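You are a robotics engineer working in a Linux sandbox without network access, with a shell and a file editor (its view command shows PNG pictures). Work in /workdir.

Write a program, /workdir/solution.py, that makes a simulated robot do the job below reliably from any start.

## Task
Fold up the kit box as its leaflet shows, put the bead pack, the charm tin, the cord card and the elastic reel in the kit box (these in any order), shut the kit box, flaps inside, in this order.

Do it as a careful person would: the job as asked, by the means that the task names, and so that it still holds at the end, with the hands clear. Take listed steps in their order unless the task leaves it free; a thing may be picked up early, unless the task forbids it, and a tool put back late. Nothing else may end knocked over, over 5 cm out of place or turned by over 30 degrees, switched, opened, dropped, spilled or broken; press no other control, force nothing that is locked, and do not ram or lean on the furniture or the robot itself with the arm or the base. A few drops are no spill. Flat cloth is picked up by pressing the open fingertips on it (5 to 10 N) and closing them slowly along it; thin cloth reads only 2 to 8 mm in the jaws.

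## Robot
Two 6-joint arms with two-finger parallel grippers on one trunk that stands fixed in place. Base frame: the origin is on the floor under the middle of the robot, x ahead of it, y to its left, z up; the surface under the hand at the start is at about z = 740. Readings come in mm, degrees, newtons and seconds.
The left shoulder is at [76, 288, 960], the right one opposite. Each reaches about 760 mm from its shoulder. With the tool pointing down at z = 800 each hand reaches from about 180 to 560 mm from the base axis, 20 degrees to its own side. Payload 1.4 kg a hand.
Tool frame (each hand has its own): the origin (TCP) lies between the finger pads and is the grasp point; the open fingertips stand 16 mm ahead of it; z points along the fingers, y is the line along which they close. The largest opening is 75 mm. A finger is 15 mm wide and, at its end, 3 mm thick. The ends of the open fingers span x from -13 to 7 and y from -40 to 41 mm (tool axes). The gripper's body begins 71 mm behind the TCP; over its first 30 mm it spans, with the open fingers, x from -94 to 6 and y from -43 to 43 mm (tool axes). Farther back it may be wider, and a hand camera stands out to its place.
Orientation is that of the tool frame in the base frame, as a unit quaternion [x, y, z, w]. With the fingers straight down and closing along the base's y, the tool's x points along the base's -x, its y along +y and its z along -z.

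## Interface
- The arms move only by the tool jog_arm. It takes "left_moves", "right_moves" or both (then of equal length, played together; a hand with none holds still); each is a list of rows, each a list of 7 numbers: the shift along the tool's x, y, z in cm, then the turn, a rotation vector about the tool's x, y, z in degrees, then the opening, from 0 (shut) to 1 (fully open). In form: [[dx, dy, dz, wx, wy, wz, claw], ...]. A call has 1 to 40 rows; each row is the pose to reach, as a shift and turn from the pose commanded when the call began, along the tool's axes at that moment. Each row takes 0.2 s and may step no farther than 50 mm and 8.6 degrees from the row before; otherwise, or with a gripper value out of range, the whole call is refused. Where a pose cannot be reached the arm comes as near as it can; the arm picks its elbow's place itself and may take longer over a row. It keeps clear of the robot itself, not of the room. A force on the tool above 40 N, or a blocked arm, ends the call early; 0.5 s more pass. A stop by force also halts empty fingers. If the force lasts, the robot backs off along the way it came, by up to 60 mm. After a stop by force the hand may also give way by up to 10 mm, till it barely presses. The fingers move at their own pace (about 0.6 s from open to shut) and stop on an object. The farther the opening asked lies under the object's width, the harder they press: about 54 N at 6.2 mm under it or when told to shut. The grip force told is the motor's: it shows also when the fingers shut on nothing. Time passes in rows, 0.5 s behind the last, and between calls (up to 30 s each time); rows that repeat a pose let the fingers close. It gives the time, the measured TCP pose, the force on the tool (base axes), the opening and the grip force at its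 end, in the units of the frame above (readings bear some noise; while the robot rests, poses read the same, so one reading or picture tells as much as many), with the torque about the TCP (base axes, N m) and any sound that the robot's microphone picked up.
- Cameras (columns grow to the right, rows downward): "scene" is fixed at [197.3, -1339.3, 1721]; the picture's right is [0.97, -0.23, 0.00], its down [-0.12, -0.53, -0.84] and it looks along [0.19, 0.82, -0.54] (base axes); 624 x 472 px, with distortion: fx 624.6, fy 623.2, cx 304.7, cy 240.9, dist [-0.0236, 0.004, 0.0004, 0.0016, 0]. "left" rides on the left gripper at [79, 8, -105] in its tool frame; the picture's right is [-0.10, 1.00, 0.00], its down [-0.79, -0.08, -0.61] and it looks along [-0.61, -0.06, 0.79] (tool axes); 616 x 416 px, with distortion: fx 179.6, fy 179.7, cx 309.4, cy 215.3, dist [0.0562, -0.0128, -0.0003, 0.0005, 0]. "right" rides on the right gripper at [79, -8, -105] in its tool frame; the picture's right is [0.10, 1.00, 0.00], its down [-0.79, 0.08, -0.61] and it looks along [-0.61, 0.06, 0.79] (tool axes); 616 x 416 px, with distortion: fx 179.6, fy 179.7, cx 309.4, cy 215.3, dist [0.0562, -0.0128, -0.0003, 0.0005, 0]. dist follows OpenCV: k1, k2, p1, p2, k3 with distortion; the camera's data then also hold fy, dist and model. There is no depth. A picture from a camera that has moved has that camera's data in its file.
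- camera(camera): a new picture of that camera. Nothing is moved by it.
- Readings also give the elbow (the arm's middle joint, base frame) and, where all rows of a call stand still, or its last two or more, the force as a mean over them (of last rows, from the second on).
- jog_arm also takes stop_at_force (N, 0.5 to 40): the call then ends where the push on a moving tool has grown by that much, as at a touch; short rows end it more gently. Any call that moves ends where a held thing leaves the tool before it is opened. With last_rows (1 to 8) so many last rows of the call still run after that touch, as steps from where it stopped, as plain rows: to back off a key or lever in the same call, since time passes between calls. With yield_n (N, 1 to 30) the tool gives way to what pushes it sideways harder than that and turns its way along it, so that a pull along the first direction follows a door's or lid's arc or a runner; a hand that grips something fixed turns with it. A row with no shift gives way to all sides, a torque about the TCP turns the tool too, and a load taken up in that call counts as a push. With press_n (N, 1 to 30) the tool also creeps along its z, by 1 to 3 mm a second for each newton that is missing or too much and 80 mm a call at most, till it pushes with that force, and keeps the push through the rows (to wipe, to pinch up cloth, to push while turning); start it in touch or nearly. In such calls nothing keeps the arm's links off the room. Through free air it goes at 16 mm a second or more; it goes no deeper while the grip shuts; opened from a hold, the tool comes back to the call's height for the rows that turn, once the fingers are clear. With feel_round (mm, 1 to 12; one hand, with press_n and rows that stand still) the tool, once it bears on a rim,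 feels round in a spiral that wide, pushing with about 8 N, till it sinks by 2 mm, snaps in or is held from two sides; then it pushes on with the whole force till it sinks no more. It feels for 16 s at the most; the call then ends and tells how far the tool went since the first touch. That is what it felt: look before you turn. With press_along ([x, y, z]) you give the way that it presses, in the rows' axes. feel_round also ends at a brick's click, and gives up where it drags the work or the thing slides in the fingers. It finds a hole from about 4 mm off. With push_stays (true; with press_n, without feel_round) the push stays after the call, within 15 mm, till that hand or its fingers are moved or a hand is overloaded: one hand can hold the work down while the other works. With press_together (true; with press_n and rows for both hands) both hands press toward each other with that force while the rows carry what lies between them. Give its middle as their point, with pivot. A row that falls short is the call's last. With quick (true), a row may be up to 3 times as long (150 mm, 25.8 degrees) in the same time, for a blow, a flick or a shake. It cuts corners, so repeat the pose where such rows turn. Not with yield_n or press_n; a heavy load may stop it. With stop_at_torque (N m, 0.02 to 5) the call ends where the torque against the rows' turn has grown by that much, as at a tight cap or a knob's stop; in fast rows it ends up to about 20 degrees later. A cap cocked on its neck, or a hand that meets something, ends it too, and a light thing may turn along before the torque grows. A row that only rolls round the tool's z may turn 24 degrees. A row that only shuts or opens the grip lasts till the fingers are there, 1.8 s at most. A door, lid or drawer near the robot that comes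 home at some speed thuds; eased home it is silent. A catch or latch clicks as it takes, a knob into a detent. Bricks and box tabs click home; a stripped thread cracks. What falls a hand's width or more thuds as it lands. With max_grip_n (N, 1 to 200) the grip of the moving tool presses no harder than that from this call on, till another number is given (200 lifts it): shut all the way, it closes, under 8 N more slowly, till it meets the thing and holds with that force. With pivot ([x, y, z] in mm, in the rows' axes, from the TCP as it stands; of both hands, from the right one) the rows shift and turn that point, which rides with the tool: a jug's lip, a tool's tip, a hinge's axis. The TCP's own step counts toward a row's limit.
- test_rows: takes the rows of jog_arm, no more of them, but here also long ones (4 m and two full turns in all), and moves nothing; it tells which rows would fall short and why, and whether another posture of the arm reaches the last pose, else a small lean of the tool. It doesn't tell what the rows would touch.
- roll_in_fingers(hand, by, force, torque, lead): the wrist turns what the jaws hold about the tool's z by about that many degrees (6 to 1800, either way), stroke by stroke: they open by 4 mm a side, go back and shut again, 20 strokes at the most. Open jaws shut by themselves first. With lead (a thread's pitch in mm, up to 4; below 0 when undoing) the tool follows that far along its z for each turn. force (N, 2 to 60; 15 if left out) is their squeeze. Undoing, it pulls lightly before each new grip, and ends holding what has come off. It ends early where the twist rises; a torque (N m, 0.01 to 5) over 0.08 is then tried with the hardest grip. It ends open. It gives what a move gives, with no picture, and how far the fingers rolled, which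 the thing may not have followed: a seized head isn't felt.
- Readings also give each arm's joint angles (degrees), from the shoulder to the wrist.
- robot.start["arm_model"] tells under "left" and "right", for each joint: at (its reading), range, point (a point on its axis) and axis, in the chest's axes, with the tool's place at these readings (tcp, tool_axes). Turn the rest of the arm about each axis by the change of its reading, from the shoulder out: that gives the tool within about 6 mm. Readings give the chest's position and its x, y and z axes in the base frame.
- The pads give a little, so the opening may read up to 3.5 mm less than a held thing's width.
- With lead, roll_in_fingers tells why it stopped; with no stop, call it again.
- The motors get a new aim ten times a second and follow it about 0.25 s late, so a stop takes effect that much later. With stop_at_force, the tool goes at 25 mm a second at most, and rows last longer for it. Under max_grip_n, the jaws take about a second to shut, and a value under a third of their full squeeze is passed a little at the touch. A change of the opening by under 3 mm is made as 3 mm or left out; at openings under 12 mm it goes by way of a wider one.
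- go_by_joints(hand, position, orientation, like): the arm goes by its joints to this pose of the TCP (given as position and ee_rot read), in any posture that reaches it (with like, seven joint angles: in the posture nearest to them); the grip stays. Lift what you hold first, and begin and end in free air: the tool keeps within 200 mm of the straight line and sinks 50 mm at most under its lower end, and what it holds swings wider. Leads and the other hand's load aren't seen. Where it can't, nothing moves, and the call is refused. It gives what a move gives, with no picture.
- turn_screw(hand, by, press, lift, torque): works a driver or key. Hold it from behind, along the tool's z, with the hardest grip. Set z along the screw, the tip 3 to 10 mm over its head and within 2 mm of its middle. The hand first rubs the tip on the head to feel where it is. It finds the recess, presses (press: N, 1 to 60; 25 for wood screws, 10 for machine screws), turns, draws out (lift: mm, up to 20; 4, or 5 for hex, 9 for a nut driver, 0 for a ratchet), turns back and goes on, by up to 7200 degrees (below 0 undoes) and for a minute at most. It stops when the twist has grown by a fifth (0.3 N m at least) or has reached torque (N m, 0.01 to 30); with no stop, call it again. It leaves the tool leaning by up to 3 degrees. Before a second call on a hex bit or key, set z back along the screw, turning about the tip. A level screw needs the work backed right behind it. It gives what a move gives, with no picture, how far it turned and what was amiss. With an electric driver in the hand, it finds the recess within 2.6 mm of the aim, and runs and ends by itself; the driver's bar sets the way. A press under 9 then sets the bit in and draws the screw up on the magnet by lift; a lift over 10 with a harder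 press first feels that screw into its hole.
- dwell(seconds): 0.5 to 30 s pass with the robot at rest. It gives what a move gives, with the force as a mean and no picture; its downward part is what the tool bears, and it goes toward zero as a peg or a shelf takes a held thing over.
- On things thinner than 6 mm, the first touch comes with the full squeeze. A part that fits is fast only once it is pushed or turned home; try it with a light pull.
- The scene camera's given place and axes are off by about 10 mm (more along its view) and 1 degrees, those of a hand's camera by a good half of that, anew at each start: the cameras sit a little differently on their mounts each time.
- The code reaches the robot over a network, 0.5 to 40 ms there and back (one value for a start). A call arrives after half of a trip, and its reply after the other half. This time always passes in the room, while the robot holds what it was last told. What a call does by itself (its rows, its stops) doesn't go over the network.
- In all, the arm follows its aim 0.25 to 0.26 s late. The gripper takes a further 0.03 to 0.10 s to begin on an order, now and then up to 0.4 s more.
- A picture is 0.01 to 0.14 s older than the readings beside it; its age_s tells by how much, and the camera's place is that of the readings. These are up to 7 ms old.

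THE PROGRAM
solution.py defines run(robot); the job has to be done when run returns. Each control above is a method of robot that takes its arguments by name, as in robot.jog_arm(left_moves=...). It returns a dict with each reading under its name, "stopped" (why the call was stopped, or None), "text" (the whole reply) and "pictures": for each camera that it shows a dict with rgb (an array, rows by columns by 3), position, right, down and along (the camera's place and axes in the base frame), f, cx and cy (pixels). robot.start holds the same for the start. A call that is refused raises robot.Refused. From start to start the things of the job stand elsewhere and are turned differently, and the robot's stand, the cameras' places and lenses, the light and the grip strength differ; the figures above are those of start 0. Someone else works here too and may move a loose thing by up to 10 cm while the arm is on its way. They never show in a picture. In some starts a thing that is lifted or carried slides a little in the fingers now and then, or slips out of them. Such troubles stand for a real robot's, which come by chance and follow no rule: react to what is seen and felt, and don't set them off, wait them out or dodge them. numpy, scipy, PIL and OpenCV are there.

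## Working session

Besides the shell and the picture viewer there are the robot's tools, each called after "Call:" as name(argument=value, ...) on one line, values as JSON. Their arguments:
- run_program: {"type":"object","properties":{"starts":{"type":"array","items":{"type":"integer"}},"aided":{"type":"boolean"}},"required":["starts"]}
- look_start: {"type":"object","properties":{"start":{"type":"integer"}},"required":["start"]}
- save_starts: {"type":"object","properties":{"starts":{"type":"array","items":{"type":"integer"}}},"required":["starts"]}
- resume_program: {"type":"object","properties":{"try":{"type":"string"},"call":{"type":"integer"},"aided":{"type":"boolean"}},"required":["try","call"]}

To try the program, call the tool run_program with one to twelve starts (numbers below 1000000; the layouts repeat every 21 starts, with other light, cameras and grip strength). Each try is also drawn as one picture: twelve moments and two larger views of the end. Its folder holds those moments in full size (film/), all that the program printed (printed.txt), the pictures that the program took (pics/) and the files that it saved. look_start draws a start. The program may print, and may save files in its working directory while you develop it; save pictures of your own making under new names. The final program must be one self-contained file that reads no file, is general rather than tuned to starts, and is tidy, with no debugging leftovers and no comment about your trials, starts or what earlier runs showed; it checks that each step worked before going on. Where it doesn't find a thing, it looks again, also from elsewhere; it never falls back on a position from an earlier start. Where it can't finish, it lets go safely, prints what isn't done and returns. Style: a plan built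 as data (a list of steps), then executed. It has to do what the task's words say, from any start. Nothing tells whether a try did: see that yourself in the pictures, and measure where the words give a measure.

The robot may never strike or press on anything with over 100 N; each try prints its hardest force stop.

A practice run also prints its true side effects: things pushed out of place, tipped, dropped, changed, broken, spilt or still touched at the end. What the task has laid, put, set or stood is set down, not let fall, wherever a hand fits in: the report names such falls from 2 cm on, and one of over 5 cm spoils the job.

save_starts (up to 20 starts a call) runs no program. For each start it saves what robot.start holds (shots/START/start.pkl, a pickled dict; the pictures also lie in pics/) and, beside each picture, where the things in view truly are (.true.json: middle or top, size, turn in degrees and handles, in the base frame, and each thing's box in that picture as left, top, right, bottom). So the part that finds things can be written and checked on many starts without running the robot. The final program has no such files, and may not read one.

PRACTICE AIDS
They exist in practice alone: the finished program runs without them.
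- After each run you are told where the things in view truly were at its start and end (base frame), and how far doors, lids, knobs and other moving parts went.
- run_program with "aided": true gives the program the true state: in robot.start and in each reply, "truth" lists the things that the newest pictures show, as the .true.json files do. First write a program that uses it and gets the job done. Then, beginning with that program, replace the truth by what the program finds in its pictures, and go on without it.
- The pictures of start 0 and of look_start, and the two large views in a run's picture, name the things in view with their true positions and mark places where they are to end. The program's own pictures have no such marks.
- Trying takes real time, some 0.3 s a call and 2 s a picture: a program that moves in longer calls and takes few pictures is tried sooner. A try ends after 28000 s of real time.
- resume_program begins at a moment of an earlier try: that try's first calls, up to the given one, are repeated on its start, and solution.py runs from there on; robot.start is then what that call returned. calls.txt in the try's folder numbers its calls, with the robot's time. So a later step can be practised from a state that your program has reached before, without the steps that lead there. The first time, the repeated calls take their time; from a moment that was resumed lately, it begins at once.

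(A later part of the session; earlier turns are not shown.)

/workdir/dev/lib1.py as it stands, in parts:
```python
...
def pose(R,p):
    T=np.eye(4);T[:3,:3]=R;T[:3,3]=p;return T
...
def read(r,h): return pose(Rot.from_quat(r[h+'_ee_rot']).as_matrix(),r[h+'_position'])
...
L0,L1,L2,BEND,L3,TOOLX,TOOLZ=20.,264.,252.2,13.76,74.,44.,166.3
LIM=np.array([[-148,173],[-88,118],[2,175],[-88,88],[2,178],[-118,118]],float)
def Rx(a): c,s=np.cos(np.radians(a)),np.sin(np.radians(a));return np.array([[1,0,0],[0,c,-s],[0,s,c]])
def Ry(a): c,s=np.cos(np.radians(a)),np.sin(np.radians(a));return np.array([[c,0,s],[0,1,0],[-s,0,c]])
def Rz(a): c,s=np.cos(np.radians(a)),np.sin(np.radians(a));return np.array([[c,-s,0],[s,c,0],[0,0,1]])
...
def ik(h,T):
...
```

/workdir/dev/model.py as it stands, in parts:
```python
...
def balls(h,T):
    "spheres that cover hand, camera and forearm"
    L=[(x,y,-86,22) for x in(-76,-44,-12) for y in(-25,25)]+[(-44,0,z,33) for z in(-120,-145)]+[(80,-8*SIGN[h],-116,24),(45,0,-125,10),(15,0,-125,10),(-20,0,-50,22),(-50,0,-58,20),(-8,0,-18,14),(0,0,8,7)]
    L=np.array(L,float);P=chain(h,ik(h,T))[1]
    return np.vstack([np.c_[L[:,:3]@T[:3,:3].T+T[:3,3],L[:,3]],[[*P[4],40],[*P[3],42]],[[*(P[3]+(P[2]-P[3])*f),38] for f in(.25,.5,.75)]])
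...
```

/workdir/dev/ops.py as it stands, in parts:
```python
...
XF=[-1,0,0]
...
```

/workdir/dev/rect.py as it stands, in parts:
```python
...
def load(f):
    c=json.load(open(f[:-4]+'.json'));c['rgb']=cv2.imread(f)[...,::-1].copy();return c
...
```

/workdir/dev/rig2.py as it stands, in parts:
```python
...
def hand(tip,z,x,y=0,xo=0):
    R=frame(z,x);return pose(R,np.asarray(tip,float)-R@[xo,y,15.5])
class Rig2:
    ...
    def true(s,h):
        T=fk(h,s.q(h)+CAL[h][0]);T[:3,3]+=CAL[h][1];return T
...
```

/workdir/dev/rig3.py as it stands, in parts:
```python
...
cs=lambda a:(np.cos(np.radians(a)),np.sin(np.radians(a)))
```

```bash
cd /workdir/dev; cat model.py ops.py mk.py dry.py e25.py
```

```text
def mirror(pts): return pts+[(-x,y) for x,y in pts[::-1]]
PANELS={'floor':(None,None,None,mirror([(96.5,-64),(96.5,64)])),
 'front wall':('floor',(0,-64),(0,-1),mirror([(96.5,-107),(96.5,-64)])),
 'wall top':('front wall',(0,-107),(0,-1),mirror([(93.5,-114),(93.5,-107)])),
 'inner wall':('wall top',(0,-114),(0,-1),mirror([(90.9,-154.8),(93.5,-114)])),
 'back wall':('floor',(0,64),(0,1),mirror([(96,64),(96,107)])),
 'lid':('back wall',(0,107),(0,1),mirror([(92,107),(92,225)])),
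 'flap':('lid',(0,225),(0,1),mirror([(86.9,225),(74.5,260)]))}
for h,s in(('left',-1),('right',1)):
    m=lambda pts:[(s*x,y) for x,y in pts[::s]]
    PANELS[h+' side']=('floor',(s*96.5,0),(s,0),m([(96.5,-61),(139.6,-61),(139.6,61),(96.5,61)]))
    PANELS[h+' front ear']=(h+' side',(0,-61),(0,-1),m([(99,-116.3),(127.8,-116.3),(137.8,-96.2),(137.8,-61),(99,-61)]))
    PANELS[h+' back ear']=(h+' side',(0,61),(0,1),m([(99,61),(137.4,61),(137.4,93.7),(127,113.8),(99,113.8)]))
    PANELS[h+' lid wing']=('lid',(s*92,0),(s,0),m([(92,114),(99.2,116.6),(113.4,129.9),(126.1,152.9),(126.1,206.2),(92,218.7)]))
def placed(name,ang):
    parent,o,u,_=PANELS[name]
    if parent is None: return np.eye(4)
    return placed(parent,ang)@about([*o,1.5],rv([u[1],-u[0],0],ang.get(name,0)))
def balls(h,T):
    "spheres that cover hand, camera and forearm"
    L=[(x,y,-86,22) for x in(-76,-44,-12) for y in(-25,25)]+[(-44,0,z,33) for z in(-120,-145)]+[(80,-8*SIGN[h],-116,24),(45,0,-125,10),(15,0,-125,10),(-20,0,-50,22),(-50,0,-58,20),(-8,0,-18,14),(0,0,8,7)]
    L=np.array(L,float);P=chain(h,ik(h,T))[1]
    return np.vstack([np.c_[L[:,:3]@T[:3,:3].T+T[:3,3],L[:,3]],[[*P[4],40],[*P[3],42]],[[*(P[3]+(P[2]-P[3])*f),38] for f in(.25,.5,.75)]])
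def gap_between(L,R):
    a,b=balls('left',L),balls('right',R);D=np.linalg.norm(a[:,None,:3]-b[None,:,:3],axis=2)-a[:,3,None]-b[None,:,3]
    return D.min(),np.unravel_index(D.argmin(),D.shape)
def drag(g,h,goal,at=(0,0),N=6,b=90,l=0,az=0):
    "slide the box to goal (x,y,yaw) under the open fingertips; b: blade direction in box frame"
    g.pic(h);g.rebox();B0=g.B;B1=pose(Rz(goal[2]),[*goal[:2],740]);x=-Rz(b)[:,0]
    H=lambda z:hand([*at,z],lean(l,az),x)
    g.go(**{h:[H(80),H(10)]},claw={h:1});g.go(**{h:H(2)},F={h:[0,0,-N]},mm=5)
    D=inv(B0)@B1;v=(D@H(2)-H(2))[:3,3];v=v/max(np.linalg.norm(v),10)*.55*N
    g.go(**{h:[inv(B0)@between(B0,B1,f)@H(2) for f in np.linspace(0,1,6)[1:]]},F={h:v+[0,0,-N]},mm=8,deg=3,hold=2)
    g.show('dragged',h);g.go(**{h:inv(g.B)@g.true(h)},F={h:[0,0,-2]});g.up(h,70);g.pic(h);g.rebox();print('goal',goal,'got',g.box['centre'],g.box['yaw'])
def front_ear(g,h,s):
    def P(a,dz=0,r=42,z=27,side=84,e=-1,l=10):
        c,n=cs(side);d=np.array([-s*cs(a)[1],e*cs(a)[0],0]);O=np.array([s*(96.5+35*c),e*61,z+dz])
        for b in range(int(a),200,2):
            x=-np.array([-s*cs(b)[1],e*cs(b)[0],0]);T=hand(O+r*d,-x*cs(l)[1]+[0,0,-cs(l)[0]],x)
            if abs(g.toq(h,g.B@T)[5])<115: return T
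    g.go(**{h:P(-5,60)},claw={h:.55});g.go(**{h:P(-5)});g.show('over',h)
    g.go(**{h:P(10)},claw={h:.3});g.go(**{h:P(30)},claw={h:.08},hold=3);g.show('fork',h)
    g.go(**{h:[P(b) for b in np.arange(40,171,10)]},mm=10,deg=8,hold=2);g.show('ear',h)
    g.go(**{h:[P(b) for b in(160,140,120,100,90)]},deg=8);g.show('back',h);g.go(**{h:P(90,50)});g.mark('front ear')
def back_ear(g,h,s):
    c,n=cs(g.ang[h+' side']);u=np.array([0,1,0]);w=np.array([-s,0,0])
    def P(a,r=40,dz=0):
        z=np.interp(a,[25,90],[13,30]);O=np.array([s*(96.5+z*c),61,z+dz]);b=np.interp(a,[0,150],[40,90])
        return hand(O+r*(u*cs(a)[0]+w*cs(a)[1]),lean(22,90-s*90),[-s*cs(b)[0],-cs(b)[1],0])
    g.go(**{h:[P(-45,45,60),P(-45,45)]},claw={h:0})
    for a0,a in((-20,25),(25,80),(80,140),(140,165)):
        g.go(**{h:[P(b) for b in np.linspace(a0,a,6)[1:]]},mm=10,F={h:1.2*(w*cs(a)[0]-u*cs(a)[1])});g.show(f'ear{a}',h)
    g.go(**{h:[P(140),P(115),P(90),P(70),P(70,40,50)]},mm=15);g.mark('back ear')
XF=[-1,0,0]
def side_grip(s,y=15,x=96.5,z=20,b=X): return hand([s*x,y,z],[0,0,-1],b)
def carry(g,h,T,goal,n=8):
    B0=g.B;B1=pose(Rz(goal[2]),[*goal[:2],740]);up=pose(np.eye(3),[0,0,2])
    g.go(**{h:[inv(B0)@between(B0,B1,f)@up@T for f in np.linspace(0,1,n+1)[1:]]},mm=15,deg=5);g.B=B1;g.go(**{h:T})
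def front_path(a,phi,r=24):
    "contact point and its push direction for wall angle a, inner wall turned phi"
    d=lambda t:np.array([0,-cs(t)[0],cs(t)[1]]);n=d(a+phi+90)
    return np.array([35,-64,1.5])+43*d(a)+7*d(a+phi/2)+r*d(a+phi)-3*n,n
def follow(g,h,T):
    "box frame from the hand that grips it at T (box frame)"
    M=g.true(h)@inv(T);yaw=np.degrees(np.arctan2(M[1,0],M[0,0]));p=tipof(g.true(h))-Rz(yaw)@tipof(T)
    g.B=pose(Rz(yaw),[p[0],p[1],740])
def trace(g,h,path,s0,s1,step,f,fmax,holder=None,grip=None,N=18,tag=''):
    "path(s)->(contact point, push direction, hand pose, gap)"
    s=s0;stall=0;T0=None
    for i in range(40):
        b=min(s+step,s1);p,n,T,gap=path(b);n=unit(n+path(s)[1]);kw={h:T};F={h:f*n}
        if holder: kw[holder]=inv(g.B)@g.aim[holder];F[holder]=np.array([-f*n[0]*.5,-f*n[1]*.5,-N])
        g.go(**kw,F=F,claw={h:gap/75},mm=6)
        if holder: follow(g,holder,grip)
        q=(inv(g.B)@g.true(h)@inv(T)@[*p,1])[:3];S=np.arange(s-20,b+25,1.);D=[np.linalg.norm(path(t)[0]-q) for t in S];c=S[np.argmin(D)]
        print(f'{tag} aim{b:.0f} got{c:.0f} off{q-path(c)[0]} f{f:.1f} g{g.r[h+"_finger_gap"]:.0f}',' '.join(f"{k[0]}{k.split()[-1][0]}={g.ang[k]:.0f}" for k in g.watch),(inv(g.B)@[*g.box['centre'],1])[:3])
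        stall=stall+1 if c<s+step/4 and f>=fmax else 0
        f=np.clip(f+(p-q)@n*.25+.2,0,fmax);s=c
        if s>s1-4 or stall>1: break
    return s
def front_path(s,x=10,pitch=15):
    a=min(s,90);phi=s-a;r=np.interp(a,[10,70],[24,31])
    d=lambda t:np.array([0,-cs(t)[0],cs(t)[1]]);n=d(a+phi+90)
    p=np.array([x,-64,1.5])+43*d(a)+7*d(a+phi/2)+r*d(a+phi)-np.interp(a,[10,55],[15,3])*n
    l=np.interp(s,[50,90,135,180,225],[50,35,30,15,0]);gap=max(0,min((phi-10)*1.2,(p[1]-1.5+67.5)/cs(l)[0]+max(0,90-phi)*.5));gap*=gap>12
    R=Ry(-pitch*np.clip((s-50)/80,0,1))@frame(lean(l,270),XF)
    return p,n,hand(p,R[:,2],R[:,0],y=gap/2+1.5,xo=4),gap
"mk.py exp.py [run-number call]: build an experiment, with the rig's state at that call of an earlier run"
import sys,glob,pickle
src=''.join(open(f'/workdir/dev/{f}').read() for f in('lib1.py','rig2.py','rig3.py','model.py','ops.py',sys.argv[1]))
st=None
if len(sys.argv)>2:
    d=glob.glob(f'/workdir/runs/{int(sys.argv[2]):03d}_*')[0]
    t=float([l for l in open(d+'/calls.txt') if l.split()[0]==sys.argv[3]][0].split()[1])
    S=pickle.load(open(d+'/state.pkl','rb'));k=min(S,key=lambda c:abs(c-t));print('state at',k,'for',t,d);st=S[k]
open('/workdir/solution.py','w').write(src+f'\nSTATE={st!r}\n')
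"dry run of solution.py with a robot that only echoes its commands"
import runpy,pickle,os,numpy as np
os.chdir('/tmp');M=runpy.run_path('/workdir/solution.py');pose,Rot=M['pose'],M['Rot']
class Fake:
    dry=1
    def __init__(s):
        st=pickle.loads(M['STATE']);s.T=dict(st['cmd']);s.gap={h:st['claw'][h]*75 for h in s.T};s.t=0;s.start=s.rep()
    def rep(s):
        r=dict(stopped=None,text='clock',clock=s.t)
        for h,T in s.T.items(): r.update({h+'_position':T[:3,3],h+'_ee_rot':Rot.from_matrix(T[:3,:3]).as_quat(),h+'_finger_gap':s.gap[h],h+'_wrist_force':np.zeros(3),h+'_grasp_force':0})
        return r
    def jog_arm(s,**k):
        for h in s.T:
            if h+'_moves' in k: w=np.array(k[h+'_moves'][-1]);s.T[h]=s.T[h]@pose(Rot.from_rotvec(np.radians(w[3:6])).as_matrix(),w[:3]*10);s.gap[h]=w[6]*75
        s.t+=1;return s.rep()
    def camera(s,**k): return s.rep()
    dwell=camera
M['Rig2'].show=lambda s,tag,*h:print(tag)
M['run'](Fake())
def run(robot):
    g=Rig3(robot);g.rebox()
    R=Ry(-12)@frame([0,0,-1],XF);G=lambda z:hand([40,-60.5,z],R[:,2],R[:,0])
    g.go(right=G(70),claw=dict(right=.5));g.go(right=G(18));g.go(right=G(18),claw=dict(right=0),hold=3);g.show('held','right')
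    tilt=lambda t:about([0,-65.5,0],Rx(t))
    def K(t,b1,b2,b3,out=0,psi=20):
        F=tilt(t)@placed('flap',{'back wall':b1,'lid':b2,'flap':b3})
        return F@hand([-30,238+out,1.5],[cs(psi)[1],-cs(psi)[0],0],XF)
    g.go(right=tilt(22)@G(18),left=K(22,-2,0,0,50),claw=dict(left=.8));g.pic('left');g.show('tilted','right')
    g.go(left=K(22,-2,0,0),mm=10);g.go(left=K(22,-2,0,0),claw=dict(left=0),hold=4);g.show('forked','left')
    for t,b1,b2,b3 in[(11,20,0,0),(0,40,0,0),(0,65,0,0),(0,92,0,0),(0,55,40,0),(0,20,80,0),(0,10,95,0),(0,20,30,30),(0,12,10,80),(0,10,5,130),(0,30,25,60)]:
        prev=locals().get('cur',(22,-2,0,0));cur=np.array([t,b1,b2,b3]);L=[np.array(prev)*(1-f)+cur*f for f in(.25,.5,.75,1)]
        g.go(left=[K(*c) for c in L],right=[tilt(c[0])@G(18) for c in L],F=dict(right=[0,0,-6*(t==0)]),mm=15,deg=6);g.show(str(cur),'left')
    g.go(left=K(*cur),claw=dict(left=.4),hold=3);g.go(left=K(*cur,60),mm=15);g.pic('left','right');g.mark('flap done')
```

```bash
cd /workdir/dev; cat e13.py e16.py e20.py e21.py e22.py e23.py e24.py; cat last.sh mont.py; ls ../start0/pics
```

```text
def run(robot):
    g=Rig3(robot)
    g.go(right=hand([150,-30,120],lean(20,0),X),left=hand([-20,0,60],lean(10,230),X),claw=dict(right=0,left=1))
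    P=lambda x,y,z,a=0:hand([x,y,z],lean(0,0),Rz(a)@X)
    g.go(left=P(-20,0,10));g.go(left=P(-20,0,2),F=dict(left=[0,0,-12]),mm=5)
    g.go(left=P(-44,-40,2,8),F=dict(left=[-4,-7,-12]),mm=5,hold=2)
    g.go(left=P(-44,-40,2,8),F=dict(left=[0,0,-3]));g.up('left',50);g.show('up','left');g.rebox()
    h,s,N='left',-1,8
    def Lh(r,z,phi): 
        T=hand([s*r,0,z],lean(phi,0),X);T[:3,3]+=T[:3,1]*np.sign(T[0,1])*s*2;return T
    g.go(left=[Lh(155,50,0),Lh(150,8,0)],claw=dict(left=0));g.hold('right',45,0,20)
    g.go(**{h:Lh(148,0,0)},F={h:[0,0,-3]},mm=5)
    g.go(**{h:Lh(140,0,0)},F={h:[-3*s,0,-3]},mm=3)
    g.go(**{h:Lh(140,0,0)},F={h:[-N*s,0,-3]},mm=3)
    for a in(10,20,30):
        c,n=np.cos(np.radians(a)),np.sin(np.radians(a));p=min(a/5,4)
        g.go(**{h:Lh(96.5+43*c,43*n,a*.9)},F={h:[-s*(N*c+p*n),0,p*c-N*n]},mm=4,deg=5);g.show(f'up{a}',h)
    g.go(**{h:[Lh(152,20,20),Lh(152,4,-35)]})
    R=frame(lean(35,180),X)
    g.go(left=hand([-131,0,2],R[:,2],X),mm=6)
    g.arc('left',[-96.5,0,1],[-1,0,0],[0,0,1],R,31,10,143,3,7,step=25,tag='L')
    g.up('left',70);g.mark('left up')
    g.up('right',80)
    g.go(right=[hand([165,0,80],lean(35,0),X),hand([160,0,8],lean(35,0),X)])
    def pinch(a,z=25,roll=10):
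        M=pose(np.eye(3),[-96.5,0,1])@pose(Ry(-a),[0,0,0]);return M@hand([0,0,z],[0,0,-1],X)
    g.go(left=pinch(10,70),claw=dict(left=.5));g.go(left=pinch(10,18));g.go(left=pinch(10,18),claw=dict(left=0),hold=4);g.show('pinched','left')
    for a in(20,30,40):
        g.go(left=pinch(a,18));g.show(f'tilt{a}','left')
    g.pic('right')
    g.go(right=hand([125,0,3],lean(35,0),X),mm=10);g.show('under','right')
    g.go(left=pinch(15,18));g.show('down','left','right')
    g.go(left=pinch(15,18),claw=dict(left=.5),hold=2);g.go(left=pinch(15,80));g.show('off','right');g.rebox()
    g.hold('left',-35,0,20,l=30);g.show('held','right')
    g.arc('right',[96.5,0,1],[1,0,0],[0,0,1],frame(lean(35,0),X),31,10,143,3,7,step=25,tag='R')
    g.wait(5);g.show('waited')
    g.up('right',70);g.mark('right up');g.pic('left','right')
def about(p,R): return pose(np.eye(3),p)@pose(R,[0,0,0])@pose(np.eye(3),-np.array(p))
def run(robot):
    g=Rig3(robot)
    R=frame(lean(35,180),X)
    g.arc('left',[-96.5,0,1],[-1,0,0],[0,0,1],R,31,140,150,12,12,step=20,tag='L');g.wait(10);g.show('waited')
    g.up('left',70);g.mark('left up')
    g.up('right',50)
    g.hold('right',112,0,15,l=40)
    def pinch(a,z=22):
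        p=(about([96.5,0,1],Ry(a))@[-96.5,0,1,1])[:3]
        return pose(Ry(-12+a*.5),p)@hand([0,10,z],[0,0,-1],X)
    g.go(left=pinch(0,70),claw=dict(left=.5));g.go(left=pinch(0));g.go(left=pinch(0),claw=dict(left=0),hold=4);g.show('pinched','left')
    for a in(15,30,40):
        g.go(left=pinch(a));g.show(f'tilt{a}','left')
    g.pic('right')
    g.go(left=[pinch(a) for a in(30,20,14)]);g.show('down','left','right')
    g.up('right',40);g.go(left=pinch(0));g.show('down','left')
    g.go(left=pinch(0),claw=dict(left=.5),hold=2);g.go(left=pinch(0,80));g.show('off','right')
    g.hold('left',-30,0,20,l=30);g.show('held','right');g.rebox()
    R=frame(lean(35,0),X)
    g.go(right=[hand([160,0,40],R[:,2],X),hand([155,0,4],R[:,2],X)]);g.go(right=hand([131,0,2],R[:,2],X),mm=6)
    g.arc('right',[96.5,0,1],[1,0,0],[0,0,1],R,31,10,143,3,7,step=25,tag='R')
    g.arc('right',[96.5,0,1],[1,0,0],[0,0,1],R,31,140,160,17,17,step=20,tag='R')
    g.up('right',70);g.mark('right up');g.pic('left','right')
def run(robot):
    g=Rig3(robot)
    g.up('left',70);g.go(right=hand([160,-30,120],lean(30,0),X))
    drag(g,'left',(415,60,-70),at=(-10,0))
    drag(g,'left',(410,60,-90),at=(-10,0))
    g.hold('left',-50,-10,14,l=25)
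    for h,o,s in[('right','left',1),('left','right',-1)]:
        if s<0: g.hold(o,50,-10,14,l=25)
        g.pic(o);g.rebox()
        front_ear(g,h,s);back_ear(g,h,s)
        g.up(o,80)
    g.wait(10);g.pic('left','right');g.mark('end')
def run(robot):
    g=Rig3(robot);g.pic('left');g.rebox()
    g.go(right=side_grip(1,0,108,75),left=side_grip(-1,15,103,75),claw=dict(left=.6,right=.6))
    g.go(right=side_grip(1,0,108,22),left=side_grip(-1,15,103,20))
    g.go(right=side_grip(1,0,95,22),left=side_grip(-1,15,96,20),claw=dict(left=.1,right=.1),hold=3);g.show('straight','left','right')
    g.go(left=side_grip(-1),claw=dict(left=0),hold=3)
    g.go(right=side_grip(1,0,95,22),claw=dict(right=.25),hold=2);g.go(right=[side_grip(1,0,95,90),hand([230,-60,140],lean(20,0),X)]);g.show('released','left')
    T=side_grip(-1);carry(g,'left',T,(420,105,-10));g.pic('left');g.show('carried','left')
    K=inv(pose(Rz(g.box['yaw']),[*g.box['centre'][:2],740]))@g.B;g.rebox();T=K@T
    H=lambda p,l,gap=0:hand(p,lean(l,270),XF,y=gap/2+1.5)
    g.go(left=about([0,260,0],Rx(-4.5))@T,right=H([35,-185,60],55),claw=dict(right=0));g.go(right=H([35,-170,7],55));g.pic('right');g.show('lifted','left','right')
    g.go(right=H([35,-145,6],55),mm=8);g.go(left=T,F=dict(left=[0,0,-10]),mm=5,hold=2);g.show('lowered','left','right');g.mark('under')
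    for a in(25,38,50,65,80,92):
        p,n=front_path(a,0)
        if a<50: p=np.array([35,-64-91*cs(a)[0],1.5+91*cs(a)[1]])+[0,13,-18]
        g.go(right=H(p,np.interp(a,[50,90],[55,35])),F=dict(right=2.5*n),mm=7);g.show(f'wall{a}','right')
    g.pic('left','right');g.mark('wall up')
    for phi in(20,40,60,80,100,120,140,160,175):
        p,n=front_path(90,phi);l=np.interp(phi,[0,45,90,135],[35,30,15,0]);gap=min(phi*1.2,(p[1]-1.5+67.5)/cs(l)[0]+max(0,90-phi)*.5)
        g.go(right=H(p,l,gap),F=dict(right=5*n*(1 if phi<110 else np.array([1,.3,1]))),claw=dict(right=gap/75),mm=4,hold=1);g.show(f'roll{phi}','right')
        if phi in(80,140): g.pic('left')
    g.go(right=hand([35,-59.5,20],[0,0,-1],XF),claw=dict(right=0),hold=5);g.show('squeezed','right');g.pic('left','right');g.mark('squeezed')
    g.go(right=hand([35,-59.5,20],[0,0,-1],XF),claw=dict(right=.5),hold=5);g.show('opened','right');g.pic('left','right')
def run(robot):
    g=Rig3(robot);g.pic('left');g.watch=['front wall','wall top','inner wall','right side']
    g.rebox();T=inv(g.B)@g.aim['left'];carry(g,'left',T,(405,90,-10));g.pic('left');g.rebox();G=inv(g.B)@g.true('left');T=inv(g.B)@g.aim['left']
    H=lambda p,l,gap=0:hand(p,lean(l,270),XF,y=gap/2+1.5)
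    g.go(left=about([0,260,0],Rx(-5.5))@T,right=H([10,-175,60],50),claw=dict(right=0));g.go(right=H([10,-168,9],50));g.show('lifted','left','right')
    g.go(right=H([10,-140,8],50),mm=8);g.go(left=T,right=H([10,-140,8],50),F=dict(left=[0,-2,-6],right=[0,2,2]),mm=5,hold=2);g.show('lowered','left','right')
    follow(g,'left',G)
    s=trace(g,'right',front_path,12,90,13,2.5,6,'left',G,tag='wall');g.mark('wall up')
    s=trace(g,'right',front_path,s,250,14,4,10,'left',G,tag='roll');g.pic('left');g.mark('rolled')
    R=Ry(-15)@frame([0,0,-1],XF);Q=hand([10,-60,15],R[:,2],R[:,0],xo=4)
    g.go(right=Q,claw=dict(right=0),hold=5);g.show('squeezed','right');g.pic('left','right');g.mark('squeezed')
    g.go(right=Q,claw=dict(right=.5),hold=5);g.show('opened','right');g.pic('left','right')
def run(robot):
    g=Rig3(robot)
    R=Ry(-15)@frame([0,0,-1],XF);Q=lambda gap,z:hand([10,-66+gap/2,z],R[:,2],R[:,0],xo=4)
    for gap,z,f in((20,24,8),(15,21,8),(12,20,10),(12,17,14)):
        g.go(right=Q(gap,z),F=dict(right=[0,0,-f]),claw=dict(right=gap/75),hold=2,mm=4);g.show(f'sq{gap}','right');print(g.r['right_grasp_force'])
    for N,z,f in((8,15,18),(15,12,25),(30,10,30)):
        g.go(right=Q(9,z),F=dict(right=[0,0,-f]),claw=dict(right=0),hold=6,mm=4,opt=dict(max_grip_n=N));g.show(f'N{N}','right');print(g.r['right_grasp_force'])
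    g.pic('left')
    g.go(right=Q(9,20),claw=dict(right=.5),hold=5);g.show('opened','right');g.pic('left','right')
def run(robot):
    g=Rig3(robot);g.rebox()
    T=inv(g.B)@g.true('left');g.go(left=T,claw=dict(left=.3),hold=3,opt=dict(max_grip_n=200));g.up('left',90);g.go(left=hand([-60,150,130],lean(20,90),XF));g.pic('left');g.show('free','right')
    g.up('right',70)
    R=Ry(-15)@frame(lean(10,270),XF);Q=lambda z:hand([10,-60.5,z],R[:,2],R[:,0],xo=4)
    g.go(right=Q(65),claw=dict(right=0),hold=2);g.go(right=Q(49),mm=5)
    for f in(3,7,14,22,30):
        g.go(right=Q(47),F=dict(right=[0,0,-f]),hold=3);g.show(f'press{f}','right')
    g.up('right',80);g.pic('right','left');g.show('off');g.wait(20);g.show('later')
#!/bin/bash
# montage of the pictures of the newest run: last.sh cols scale [first [count]]
d=$(ls -d /workdir/runs/* | tail -1); python3 /workdir/dev/mont.py /workdir/v/a.png ${1:-3} ${2:-0.8} $(ls $d/pics/*.png | tail -n +$((1+${3:-0})) | head -${4:-12})
import sys,cv2,numpy as np
def mont(files,out,cols,scale=1.0,labels=None):
    ims=[]
    for i,f in enumerate(files):
        im=cv2.imread(f) if isinstance(f,str) else f
        im=cv2.resize(im,None,fx=scale,fy=scale,interpolation=cv2.INTER_AREA if scale<1 else cv2.INTER_CUBIC)
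        if labels: cv2.putText(im,str(labels[i]),(4,16),0,0.55,(0,255,255),2)
        ims.append(im)
    h=max(i.shape[0] for i in ims);w=max(i.shape[1] for i in ims)
    rows=(len(ims)+cols-1)//cols
    M=np.zeros((rows*h,cols*w,3),np.uint8)
    for k,im in enumerate(ims):
        M[k//cols*h:k//cols*h+im.shape[0],k%cols*w:k%cols*w+im.shape[1]]=im
    cv2.imwrite(out,M)
if __name__=='__main__':
    mont(sys.argv[4:],sys.argv[1],int(sys.argv[2]),float(sys.argv[3]),[f.split('/')[-1][:-4] for f in sys.argv[4:]])
000_left.json
000_left.png
000_right.json
000_right.png
000_scene.json
000_scene.png
```

View /workdir/start0/pics/000_scene.png

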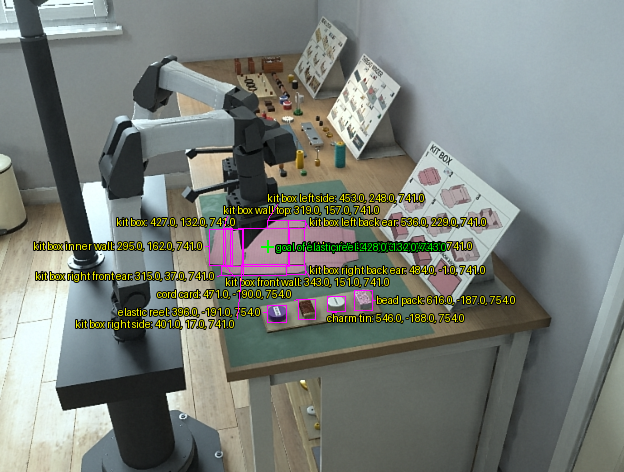

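View /workdir/start0/pics/000_left.png

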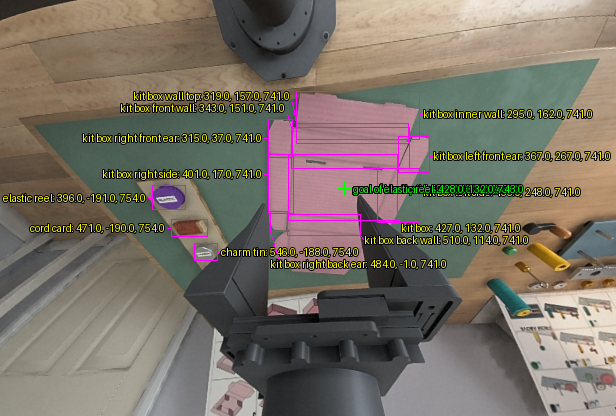

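View /workdir/runs/029_start19/film.png

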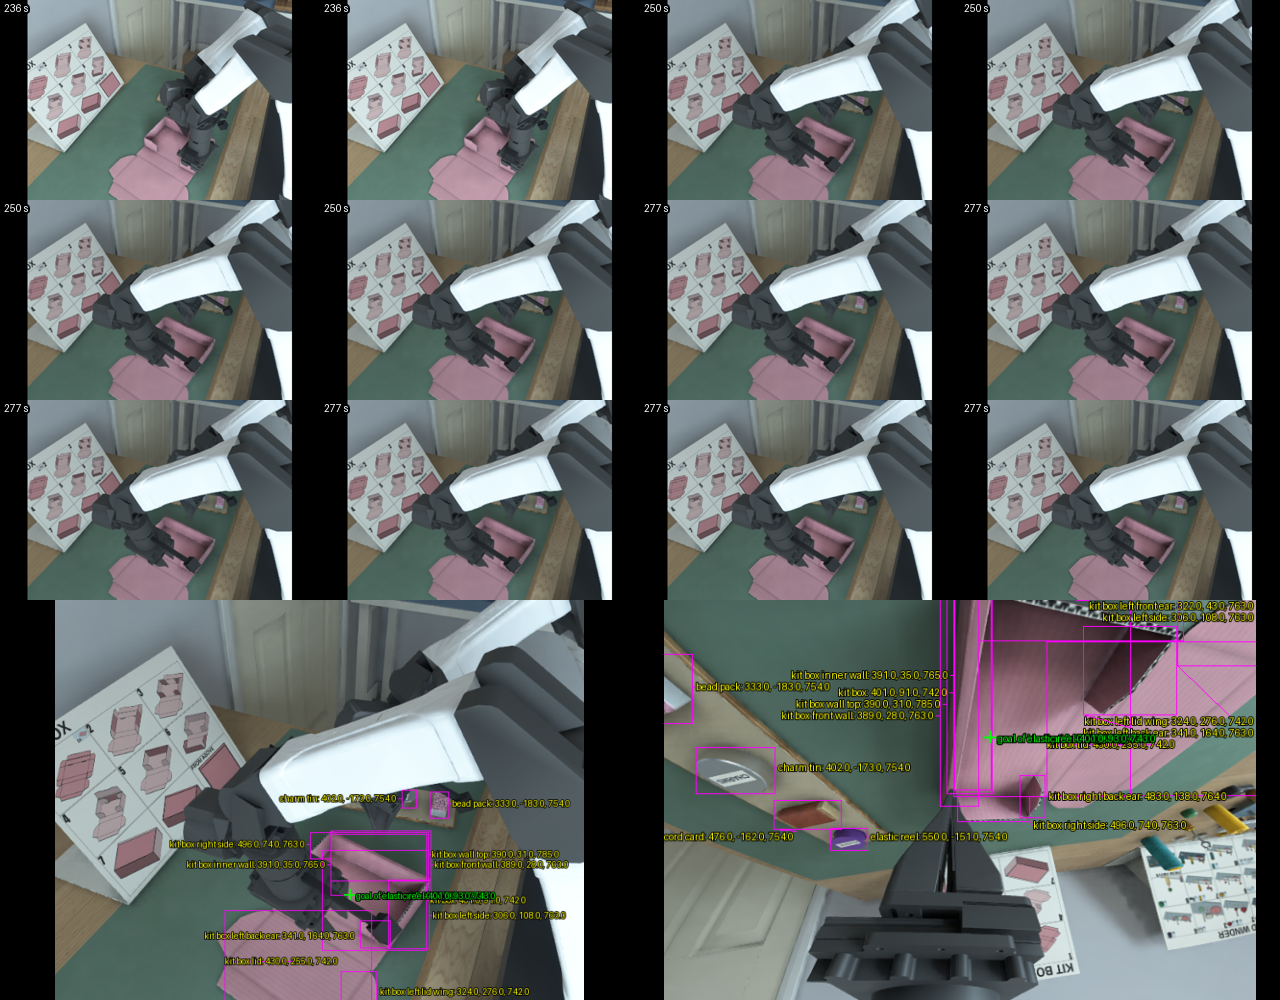

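```bash
cd /workdir; ls v; cat shots/19/pics/*scene.true.json | head -c 3500; echo; tail -30 runs/029_start19/printed.txt
```

```text
a.png
b.png
{"time_s": 0.0, "things": [{"name": "kit box", "centre": [462.0, 67.0, 741.0], "size": [193.0, 128.0, 3.0], "yaw": -93.0, "tilt": 0, "foot_top_z": [740.0, 743.0], "box": [253, 269, 389, 386]}, {"name": "bead pack", "centre": [333.0, -183.0, 754.0], "size": [58.0, 30.0, 17.0], "yaw": -81.0, "tilt": 0, "foot_top_z": [746.0, 763.0], "box": [442, 226, 464, 257]}, {"name": "kit box inside", "top": [464.0, 67.0, 743.0], "size": [166.0, 91.0], "yaw": -93.0}, {"name": "charm tin", "centre": [402.0, -173.0, 754.0], "size": [43.0, 43.0, 17.0], "yaw": -81.0, "tilt": 0, "foot_top_z": [746.0, 763.0], "box": [400, 223, 426, 245]}, {"name": "cord card", "centre": [476.0, -162.0, 754.0], "size": [62.0, 32.0, 17.0], "yaw": -81.0, "tilt": 0, "foot_top_z": [746.0, 763.0], "box": [359, 212, 382, 240]}, {"name": "elastic reel", "centre": [550.0, -151.0, 754.0], "size": [46.0, 46.0, 16.0], "yaw": -81.0, "tilt": 0, "foot_top_z": [746.0, 762.0], "box": [316, 208, 342, 230]}, {"name": "beige goods board", "centre": [442.0, -167.0, 743.0], "size": [100.0, 290.0, 6.0], "yaw": -81.0, "tilt": 0, "foot_top_z": [740.0, 746.0], "box": [302, 204, 474, 271]}, {"name": "kit box inner wall", "centre": [327.0, 74.0, 741.0], "handles": [[314.0, 75.0, 741.0]], "moves": "turns", "axis": [0.06, 1.0, 0.0], "pivot": [348.0, 73.0, 741.0], "now": 0.0, "shut_open": [90.0, 0.0], "box": [368, 308, 443, 411]}, {"name": "kit box wall top", "centre": [351.0, 73.0, 741.0], "moves": "turns", "axis": [0.06, 1.0, 0.0], "pivot": [355.0, 73.0, 741.0], "now": -0.0, "shut_open": [90.0, 0.0], "box": [364, 306, 418, 400]}, {"name": "kit box front wall", "centre": [376.0, 72.0, 741.0], "moves":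 "turns", "axis": [0.06, 1.0, 0.0], "pivot": [398.0, 70.0, 741.0], "now": -0.0, "shut_open": [90.0, 0.0], "box": [333, 296, 416, 400]}, {"name": "kit box right front ear", "centre": [367.0, -46.0, 741.0], "handles": [[347.0, -41.0, 741.0]], "moves": "turns", "axis": [0.06, 1.0, 0.0], "pivot": [394.0, -48.0, 741.0], "now": -0.0, "shut_open": [90.0, 0.0], "box": [388, 279, 427, 307]}, {"name": "kit box left front ear", "centre": [381.0, 190.0, 741.0], "handles": [[360.0, 182.0, 741.0]], "moves": "turns", "axis": [0.06, 1.0, 0.0], "pivot": [408.0, 189.0, 741.0], "now": -0.0, "shut_open": [90.0, 0.0], "box": [317, 386, 368, 421]}, {"name": "kit box right side", "centre": [455.0, -51.0, 741.0], "moves": "turns", "axis": [-1.0, 0.06, 0.0], "pivot": [456.0, -30.0, 741.0], "now": 0.0, "shut_open": [90.0, 0.0], "box": [319, 254, 398, 295]}, {"name": "kit box left side", "centre": [469.0, 185.0, 741.0], "moves": "turns", "axis": [1.0, -0.06, 0.0], "pivot": [468.0, 163.0, 741.0], "now": 0.0, "shut_open": [90.0, 0.0], "box": [238, 351, 331, 410]}, {"name": "kit box right back ear", "centre": [540.0, -56.0, 741.0], "handles": [[558.0, -53.0, 741.0]], "moves": "turns", "axis": [-0.06, -1.0, 0.0], "pivot": [516.0, -55.0, 741.0], "now": 0.0, "shut_open": [90.0, 0.0], "box": [293, 249, 330, 269]}, {"name": "kit box back wall", "centre": [548.0, 62.0, 741.0], "moves": "turns", "axis": [-0.06, -1.0, 0.0], "pivot": [526.0, 63.0, 741.0], "now": -0.0, "shut_open": [90.0, 0.0], "box": [228, 261, 316, 351]}]}
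free t245 r tip [ 17.7 -64.   18.1] e [ 4.4 -4.4 -2.9] F [ 0.3 -0.9 -2.6] g 38 | iw=105 wt=73 fw=90 rfe=90 lfe=90 rs=88 ls=91 rbe=90 lbe=88 rlw=1 | [ 0. -0.  2.] -10.0 
press3 t250 r tip [ 12.1 -62.8  46.6] e [-1.8 -2.3 -1.5] F [-2.7 -3.8  4.7] g 0 | iw=104 wt=75 fw=90 rfe=90 lfe=90 rs=88 ls=91 rbe=90 lbe=88 rlw=1 | [ 0. -0.  2.] -10.0 
press7 t251 r tip [ 11.9 -62.8  45.3] e [-2.  -2.3 -2.8] F [-0.6 -0.2 10.6] g 0 | iw=101 wt=77 fw=90 rfe=90 lfe=90 rs=88 ls=91 rbe=90 lbe=88 rlw=1 | [ 0. -0.  2.] -10.0 
  !! ['heard: click, click']
press14 t252 r tip [ 10.9 -63.2  43.3] e [-2.9 -2.7 -4.8] F [-0.6  0.3 16.7] g 0 | iw=98 wt=81 fw=90 rfe=90 lfe=90 rs=89 ls=90 rbe=90 lbe=88 rlw=1 | [ 0. -0.  2.] -10.0 
press22 t254 r tip [  9.3 -63.7  40.6] e [-4.5 -3.2 -7.4] F [-2.  -2.4 24.6] g 0 | iw=98 wt=81 fw=90 rfe=90 lfe=90 rs=89 ls=90 rbe=90 lbe=88 rlw=1 | [ 0. -0.  2.] -10.0 
press30 t255 r tip [  5.9 -65.9  33.5] e [ -7.9  -5.4 -14.5] F [-1.5 -0.2 30.8] g 0 | iw=98 wt=81 fw=91 rfe=90 lfe=90 rs=89 ls=90 rbe=90 lbe=88 rlw=1 | [ 0. -0.  2.] -10.0 
off t256 | iw=98 wt=81 fw=89 rfe=90 lfe=90 rs=89 ls=90 rbe=90 lbe=88 rlw=1 | [ 0. -0.  2.] -10.0 
later t277 | iw=98 wt=81 fw=89 rfe=90 lfe=90 rs=89 ls=90 rbe=90 lbe=88 rlw=1 | [ 0. -0.  2.] -10.0 
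```

```bash
cd /workdir; python3 - <<'E'
import json,glob
for s in (19,0,3):
  for f in glob.glob(f'shots/{s}/pics/*scene.true.json'):
    for t in json.load(open(f))['things']:
        if 'lid' in t['name'] or 'flap' in t['name'] or 'back wall' in t['name']: print(s,{k:v for k,v in t.items() if k!='box'})
E
ls runs/*/pics | head -50; ls shots/0/pics
```

```text
19 {'name': 'kit box back wall', 'centre': [548.0, 62.0, 741.0], 'moves': 'turns', 'axis': [-0.06, -1.0, 0.0], 'pivot': [526.0, 63.0, 741.0], 'now': -0.0, 'shut_open': [90.0, 0.0]}
0 {'name': 'kit box back wall', 'centre': [510.0, 114.0, 741.0], 'moves': 'turns', 'axis': [-0.22, -0.98, 0.0], 'pivot': [489.0, 118.0, 741.0], 'now': -0.0, 'shut_open': [90.0, 0.0]}
3 {'name': 'kit box left lid wing', 'centre': [361.0, 256.0, 741.0], 'handles': [[348.0, 263.0, 741.0]], 'moves': 'turns', 'axis': [-0.21, 0.98, 0.0], 'pivot': [377.0, 257.0, 741.0], 'now': 0.0, 'shut_open': [90.0, 0.0]}
3 {'name': 'kit box back wall', 'centre': [484.0, 197.0, 741.0], 'moves': 'turns', 'axis': [0.98, 0.21, 0.0], 'pivot': [489.0, 176.0, 741.0], 'now': -0.0, 'shut_open': [90.0, 0.0]}
3 {'name': 'kit box lid', 'centre': [467.0, 276.0, 741.0], 'moves': 'turns', 'axis': [0.98, 0.21, 0.0], 'pivot': [479.0, 218.0, 741.0], 'now': -0.0, 'shut_open': [90.0, 0.0]}
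runs/002_start1/pics:
000_left.json
000_left.png
000_right.json
000_right.png
000_scene.json
000_scene.png

runs/003_start2/pics:
000_left.json
000_left.png
000_right.json
000_right.png
000_scene.json
000_scene.png
002_left.json
002_left.png
003_right.json
003_right.png
005_left.json
005_left.png
008_left.json
008_left.png
011_right.json
011_right.png
015_right.json
015_right.png
016_left.json
016_left.png
018_right.json
018_right.png
024_scene.json
024_scene.png

runs/004_start19/pics:
000_left.json
000_left.png
000_right.json
000_right.png
000_scene.json
000_scene.png
005_left.json
005_left.png
008_left.json
008_left.png
012_left.json
012_left.png
015_left.json
015_left.png
019_left.json
000_left.json
000_left.png
000_left.true.json
000_right.json
000_right.png
000_right.true.json
000_scene.json
000_scene.png
000_scene.true.json
```

```bash
cd /workdir; python3 - <<'E'
import json,glob
seen=set()
for f in sorted(glob.glob(f'shots/*/pics/*.true.json')):
    for t in json.load(open(f))['things']:
        if t['name'] not in seen and ('lid' in t['name'] or 'flap' in t['name']): seen.add(t['name']);print(f,{k:v for k,v in t.items() if k!='box'})
E
ls runs/002_start1/pics runs/003_start2/pics | head -0; python3 dev/mont.py v/a.png 3 0.8 runs/003_start2/pics/0{02,05,08,16}_left.png runs/003_start2/pics/0{03,11}_right.png
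```

```text
shots/11/pics/000_left.true.json {'name': 'kit box left lid wing', 'centre': [226.0, 163.0, 741.0], 'handles': [[212.0, 161.0, 741.0]], 'moves': 'turns', 'axis': [-0.77, 0.64, 0.0], 'pivot': [239.0, 174.0, 741.0], 'now': 0.0, 'shut_open': [90.0, 0.0]}
shots/11/pics/000_left.true.json {'name': 'kit box lid', 'centre': [298.0, 244.0, 741.0], 'moves': 'turns', 'axis': [0.64, 0.77, 0.0], 'pivot': [343.0, 206.0, 741.0], 'now': -0.0, 'shut_open': [90.0, 0.0]}
shots/11/pics/000_left.true.json {'name': 'kit box lid flap', 'centre': [239.0, 293.0, 741.0], 'handles': [[232.0, 299.0, 741.0]], 'moves': 'turns', 'axis': [0.64, 0.77, 0.0], 'pivot': [252.0, 282.0, 741.0], 'now': 0.0, 'shut_open': [90.0, 0.0]}
shots/11/pics/000_left.true.json {'name': 'kit box right lid wing', 'centre': [365.0, 329.0, 741.0], 'handles': [[364.0, 344.0, 741.0]], 'moves': 'turns', 'axis': [0.77, -0.64, 0.0], 'pivot': [356.0, 315.0, 741.0], 'now': 0.0, 'shut_open': [90.0, 0.0]}
```

View /workdir/v/a.png

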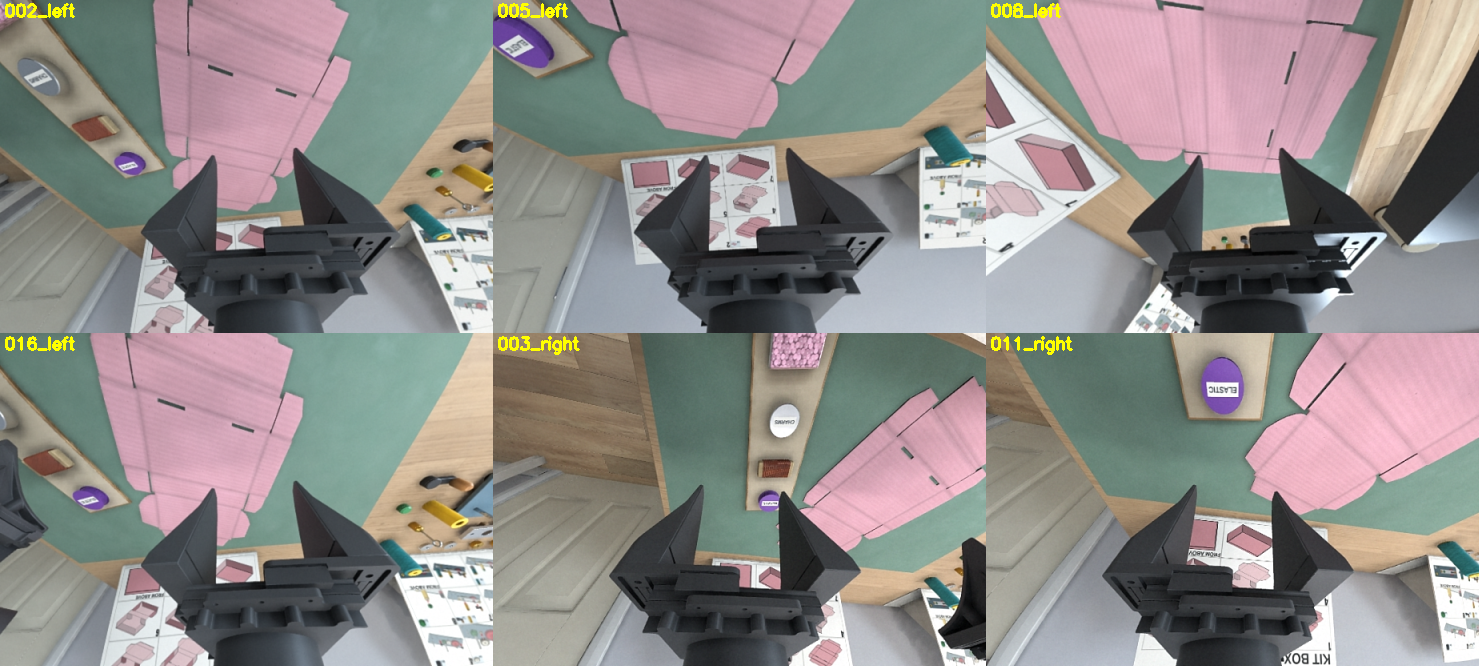

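```bash
cd /workdir
cat > /tmp/s1.py <<'E'
import itertools
exec(''.join(open(f'/workdir/dev/{f}').read() for f in('lib1.py','rig2.py','rig3.py','model.py','ops.py')))
def wing_tool(s,a,blade,p,r,y=186,nut=False):
    w=np.array([s*cs(a)[0],0,cs(a)[1]]);Y=np.array([0,1.,0]);O=np.array([92*s,y,1.5])
    out=-w if nut else w
    z=-(Y*cs(p)[0]+out*cs(p)[1]);x=-blade*out
    return hand(O+r*w,z,x if p<80 else -blade*(out*cs(p)[0]-Y*cs(p)[1]))
def score(h,T):
    q=ik(h,T);m=np.minimum(q-LIM[:,0],LIM[:,1]-q);m[2]=min(m[2],q[2]-BEND-20)
    b=balls(h,T);return min(m.min(),((b[:11,0]-b[:11,3]).min()-195)/2,((b[:11,2]-b[:11,3]).min()-775)/2)
for s in(1,-1):
  res=[]
  for X0,Y0,yaw,t in itertools.product((400,420),(0,30),range(-70,51,10),(30,40,50)):
    M=pose(Rz(yaw),[X0,Y0,740])@pose(Rx(t),[0,0,0])@pose(np.eye(3),[0,65.5,0])
    G=max(((score('right',M@hand([0,-60.5,20],(Ry(-pp)@[0,0,-1]),XF)),pp) for pp in(0,12,25)))
    if G[0]<3: continue
    f=max((min(score('left',M@wing_tool(s,a,b,p,24)) for a in range(0,136,15)),b,p) for b,p in[(1,0),(1,15),(1,30),(1,45),(1,60),(-1,45),(-1,60),(-1,75)])
    n=max((min(score('left',M@wing_tool(s,(180+a)/2,b,p,30*cs((180-a)/2)[0],nut=True)) for a in range(65,181,23)),b,p) for b,p in[(1,-15),(1,0),(1,15),(1,30),(1,45),(1,60),(-1,45),(-1,60),(-1,75)])
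    res.append((min(G[0],f[0],n[0]),X0,Y0,yaw,t,G,f,n))
  fm=lambda r:' '.join(str(np.round(x,0)) for x in r)
  print('wing',s)
  for r in sorted(res,key=lambda r:-r[0])[:6]: print(fm(r))
  print(' best fork');[print(fm(r)) for r in sorted(res,key=lambda r:-min(r[5][0],r[6][0]))[:3]]
  print(' best nut');[print(fm(r)) for r in sorted(res,key=lambda r:-min(r[5][0],r[7][0]))[:3]]
E
python3 /tmp/s1.py
```

```text
wing 1
17.0 400 0 20 30 [19. 12.] [17.  1. 15.] [25.  1.  0.]
16.0 420 30 30 30 [19. 12.] [24.  1. 15.] [16.  1. 15.]
15.0 420 0 30 30 [19. 12.] [24.  1.  0.] [15.  1. 15.]
14.0 420 0 20 30 [19. 12.] [14.  1. 15.] [28.  1.  0.]
12.0 400 0 20 40 [12. 12.] [17.  1. 15.] [31.  1.  0.]
12.0 400 0 30 40 [12. 12.] [30.  1.  0.] [21.  1. 15.]
 best fork
11.0 400 0 30 30 [19. 12.] [21.  1.  0.] [11.  1. 15.]
15.0 420 0 30 30 [19. 12.] [24.  1.  0.] [15.  1. 15.]
16.0 420 30 30 30 [19. 12.] [24.  1. 15.] [16.  1. 15.]
 best nut
-32.0 400 0 0 30 [19. 12.] [-32.   1.   0.] [ 27.   1. -15.]
-12.0 400 0 10 30 [19. 12.] [-12.   1.  15.] [ 29.   1. -15.]
17.0 400 0 20 30 [19. 12.] [17.  1. 15.] [25.  1.  0.]
wing -1
-11.0 420 0 -10 30 [19. 12.] [-9. -1. 45.] [-11.   1. -15.]
-11.0 420 30 -10 30 [19. 12.] [-10.  -1.  45.] [-11.   1. -15.]
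-18.0 400 0 -20 30 [19. 12.] [-18.  -1.  45.] [-9.  1.  0.]
-18.0 400 0 -10 30 [19. 12.] [-18.  -1.  45.] [-10.   1. -15.]
-18.0 400 30 -10 30 [19. 12.] [-18.  -1.  45.] [ -8.   1. -15.]
-19.0 400 30 -20 30 [19. 12.] [-19.  -1.  45.] [-6.  1.  0.]
 best fork
-11.0 420 0 -10 30 [19. 12.] [-9. -1. 45.] [-11.   1. -15.]
-11.0 420 30 -10 30 [19. 12.] [-10.  -1.  45.] [-11.   1. -15.]
-25.0 420 0 -10 40 [12. 12.] [-13.  -1.  45.] [-25.   1. -15.]
 best nut
-19.0 400 30 -20 30 [19. 12.] [-19.  -1.  45.] [-6.  1.  0.]
-18.0 400 30 -10 30 [19. 12.] [-18.  -1.  45.] [ -8.   1. -15.]
-25.0 420 30 -20 30 [19. 12.] [-25.  -1.  45.] [-9.  1.  0.]
```

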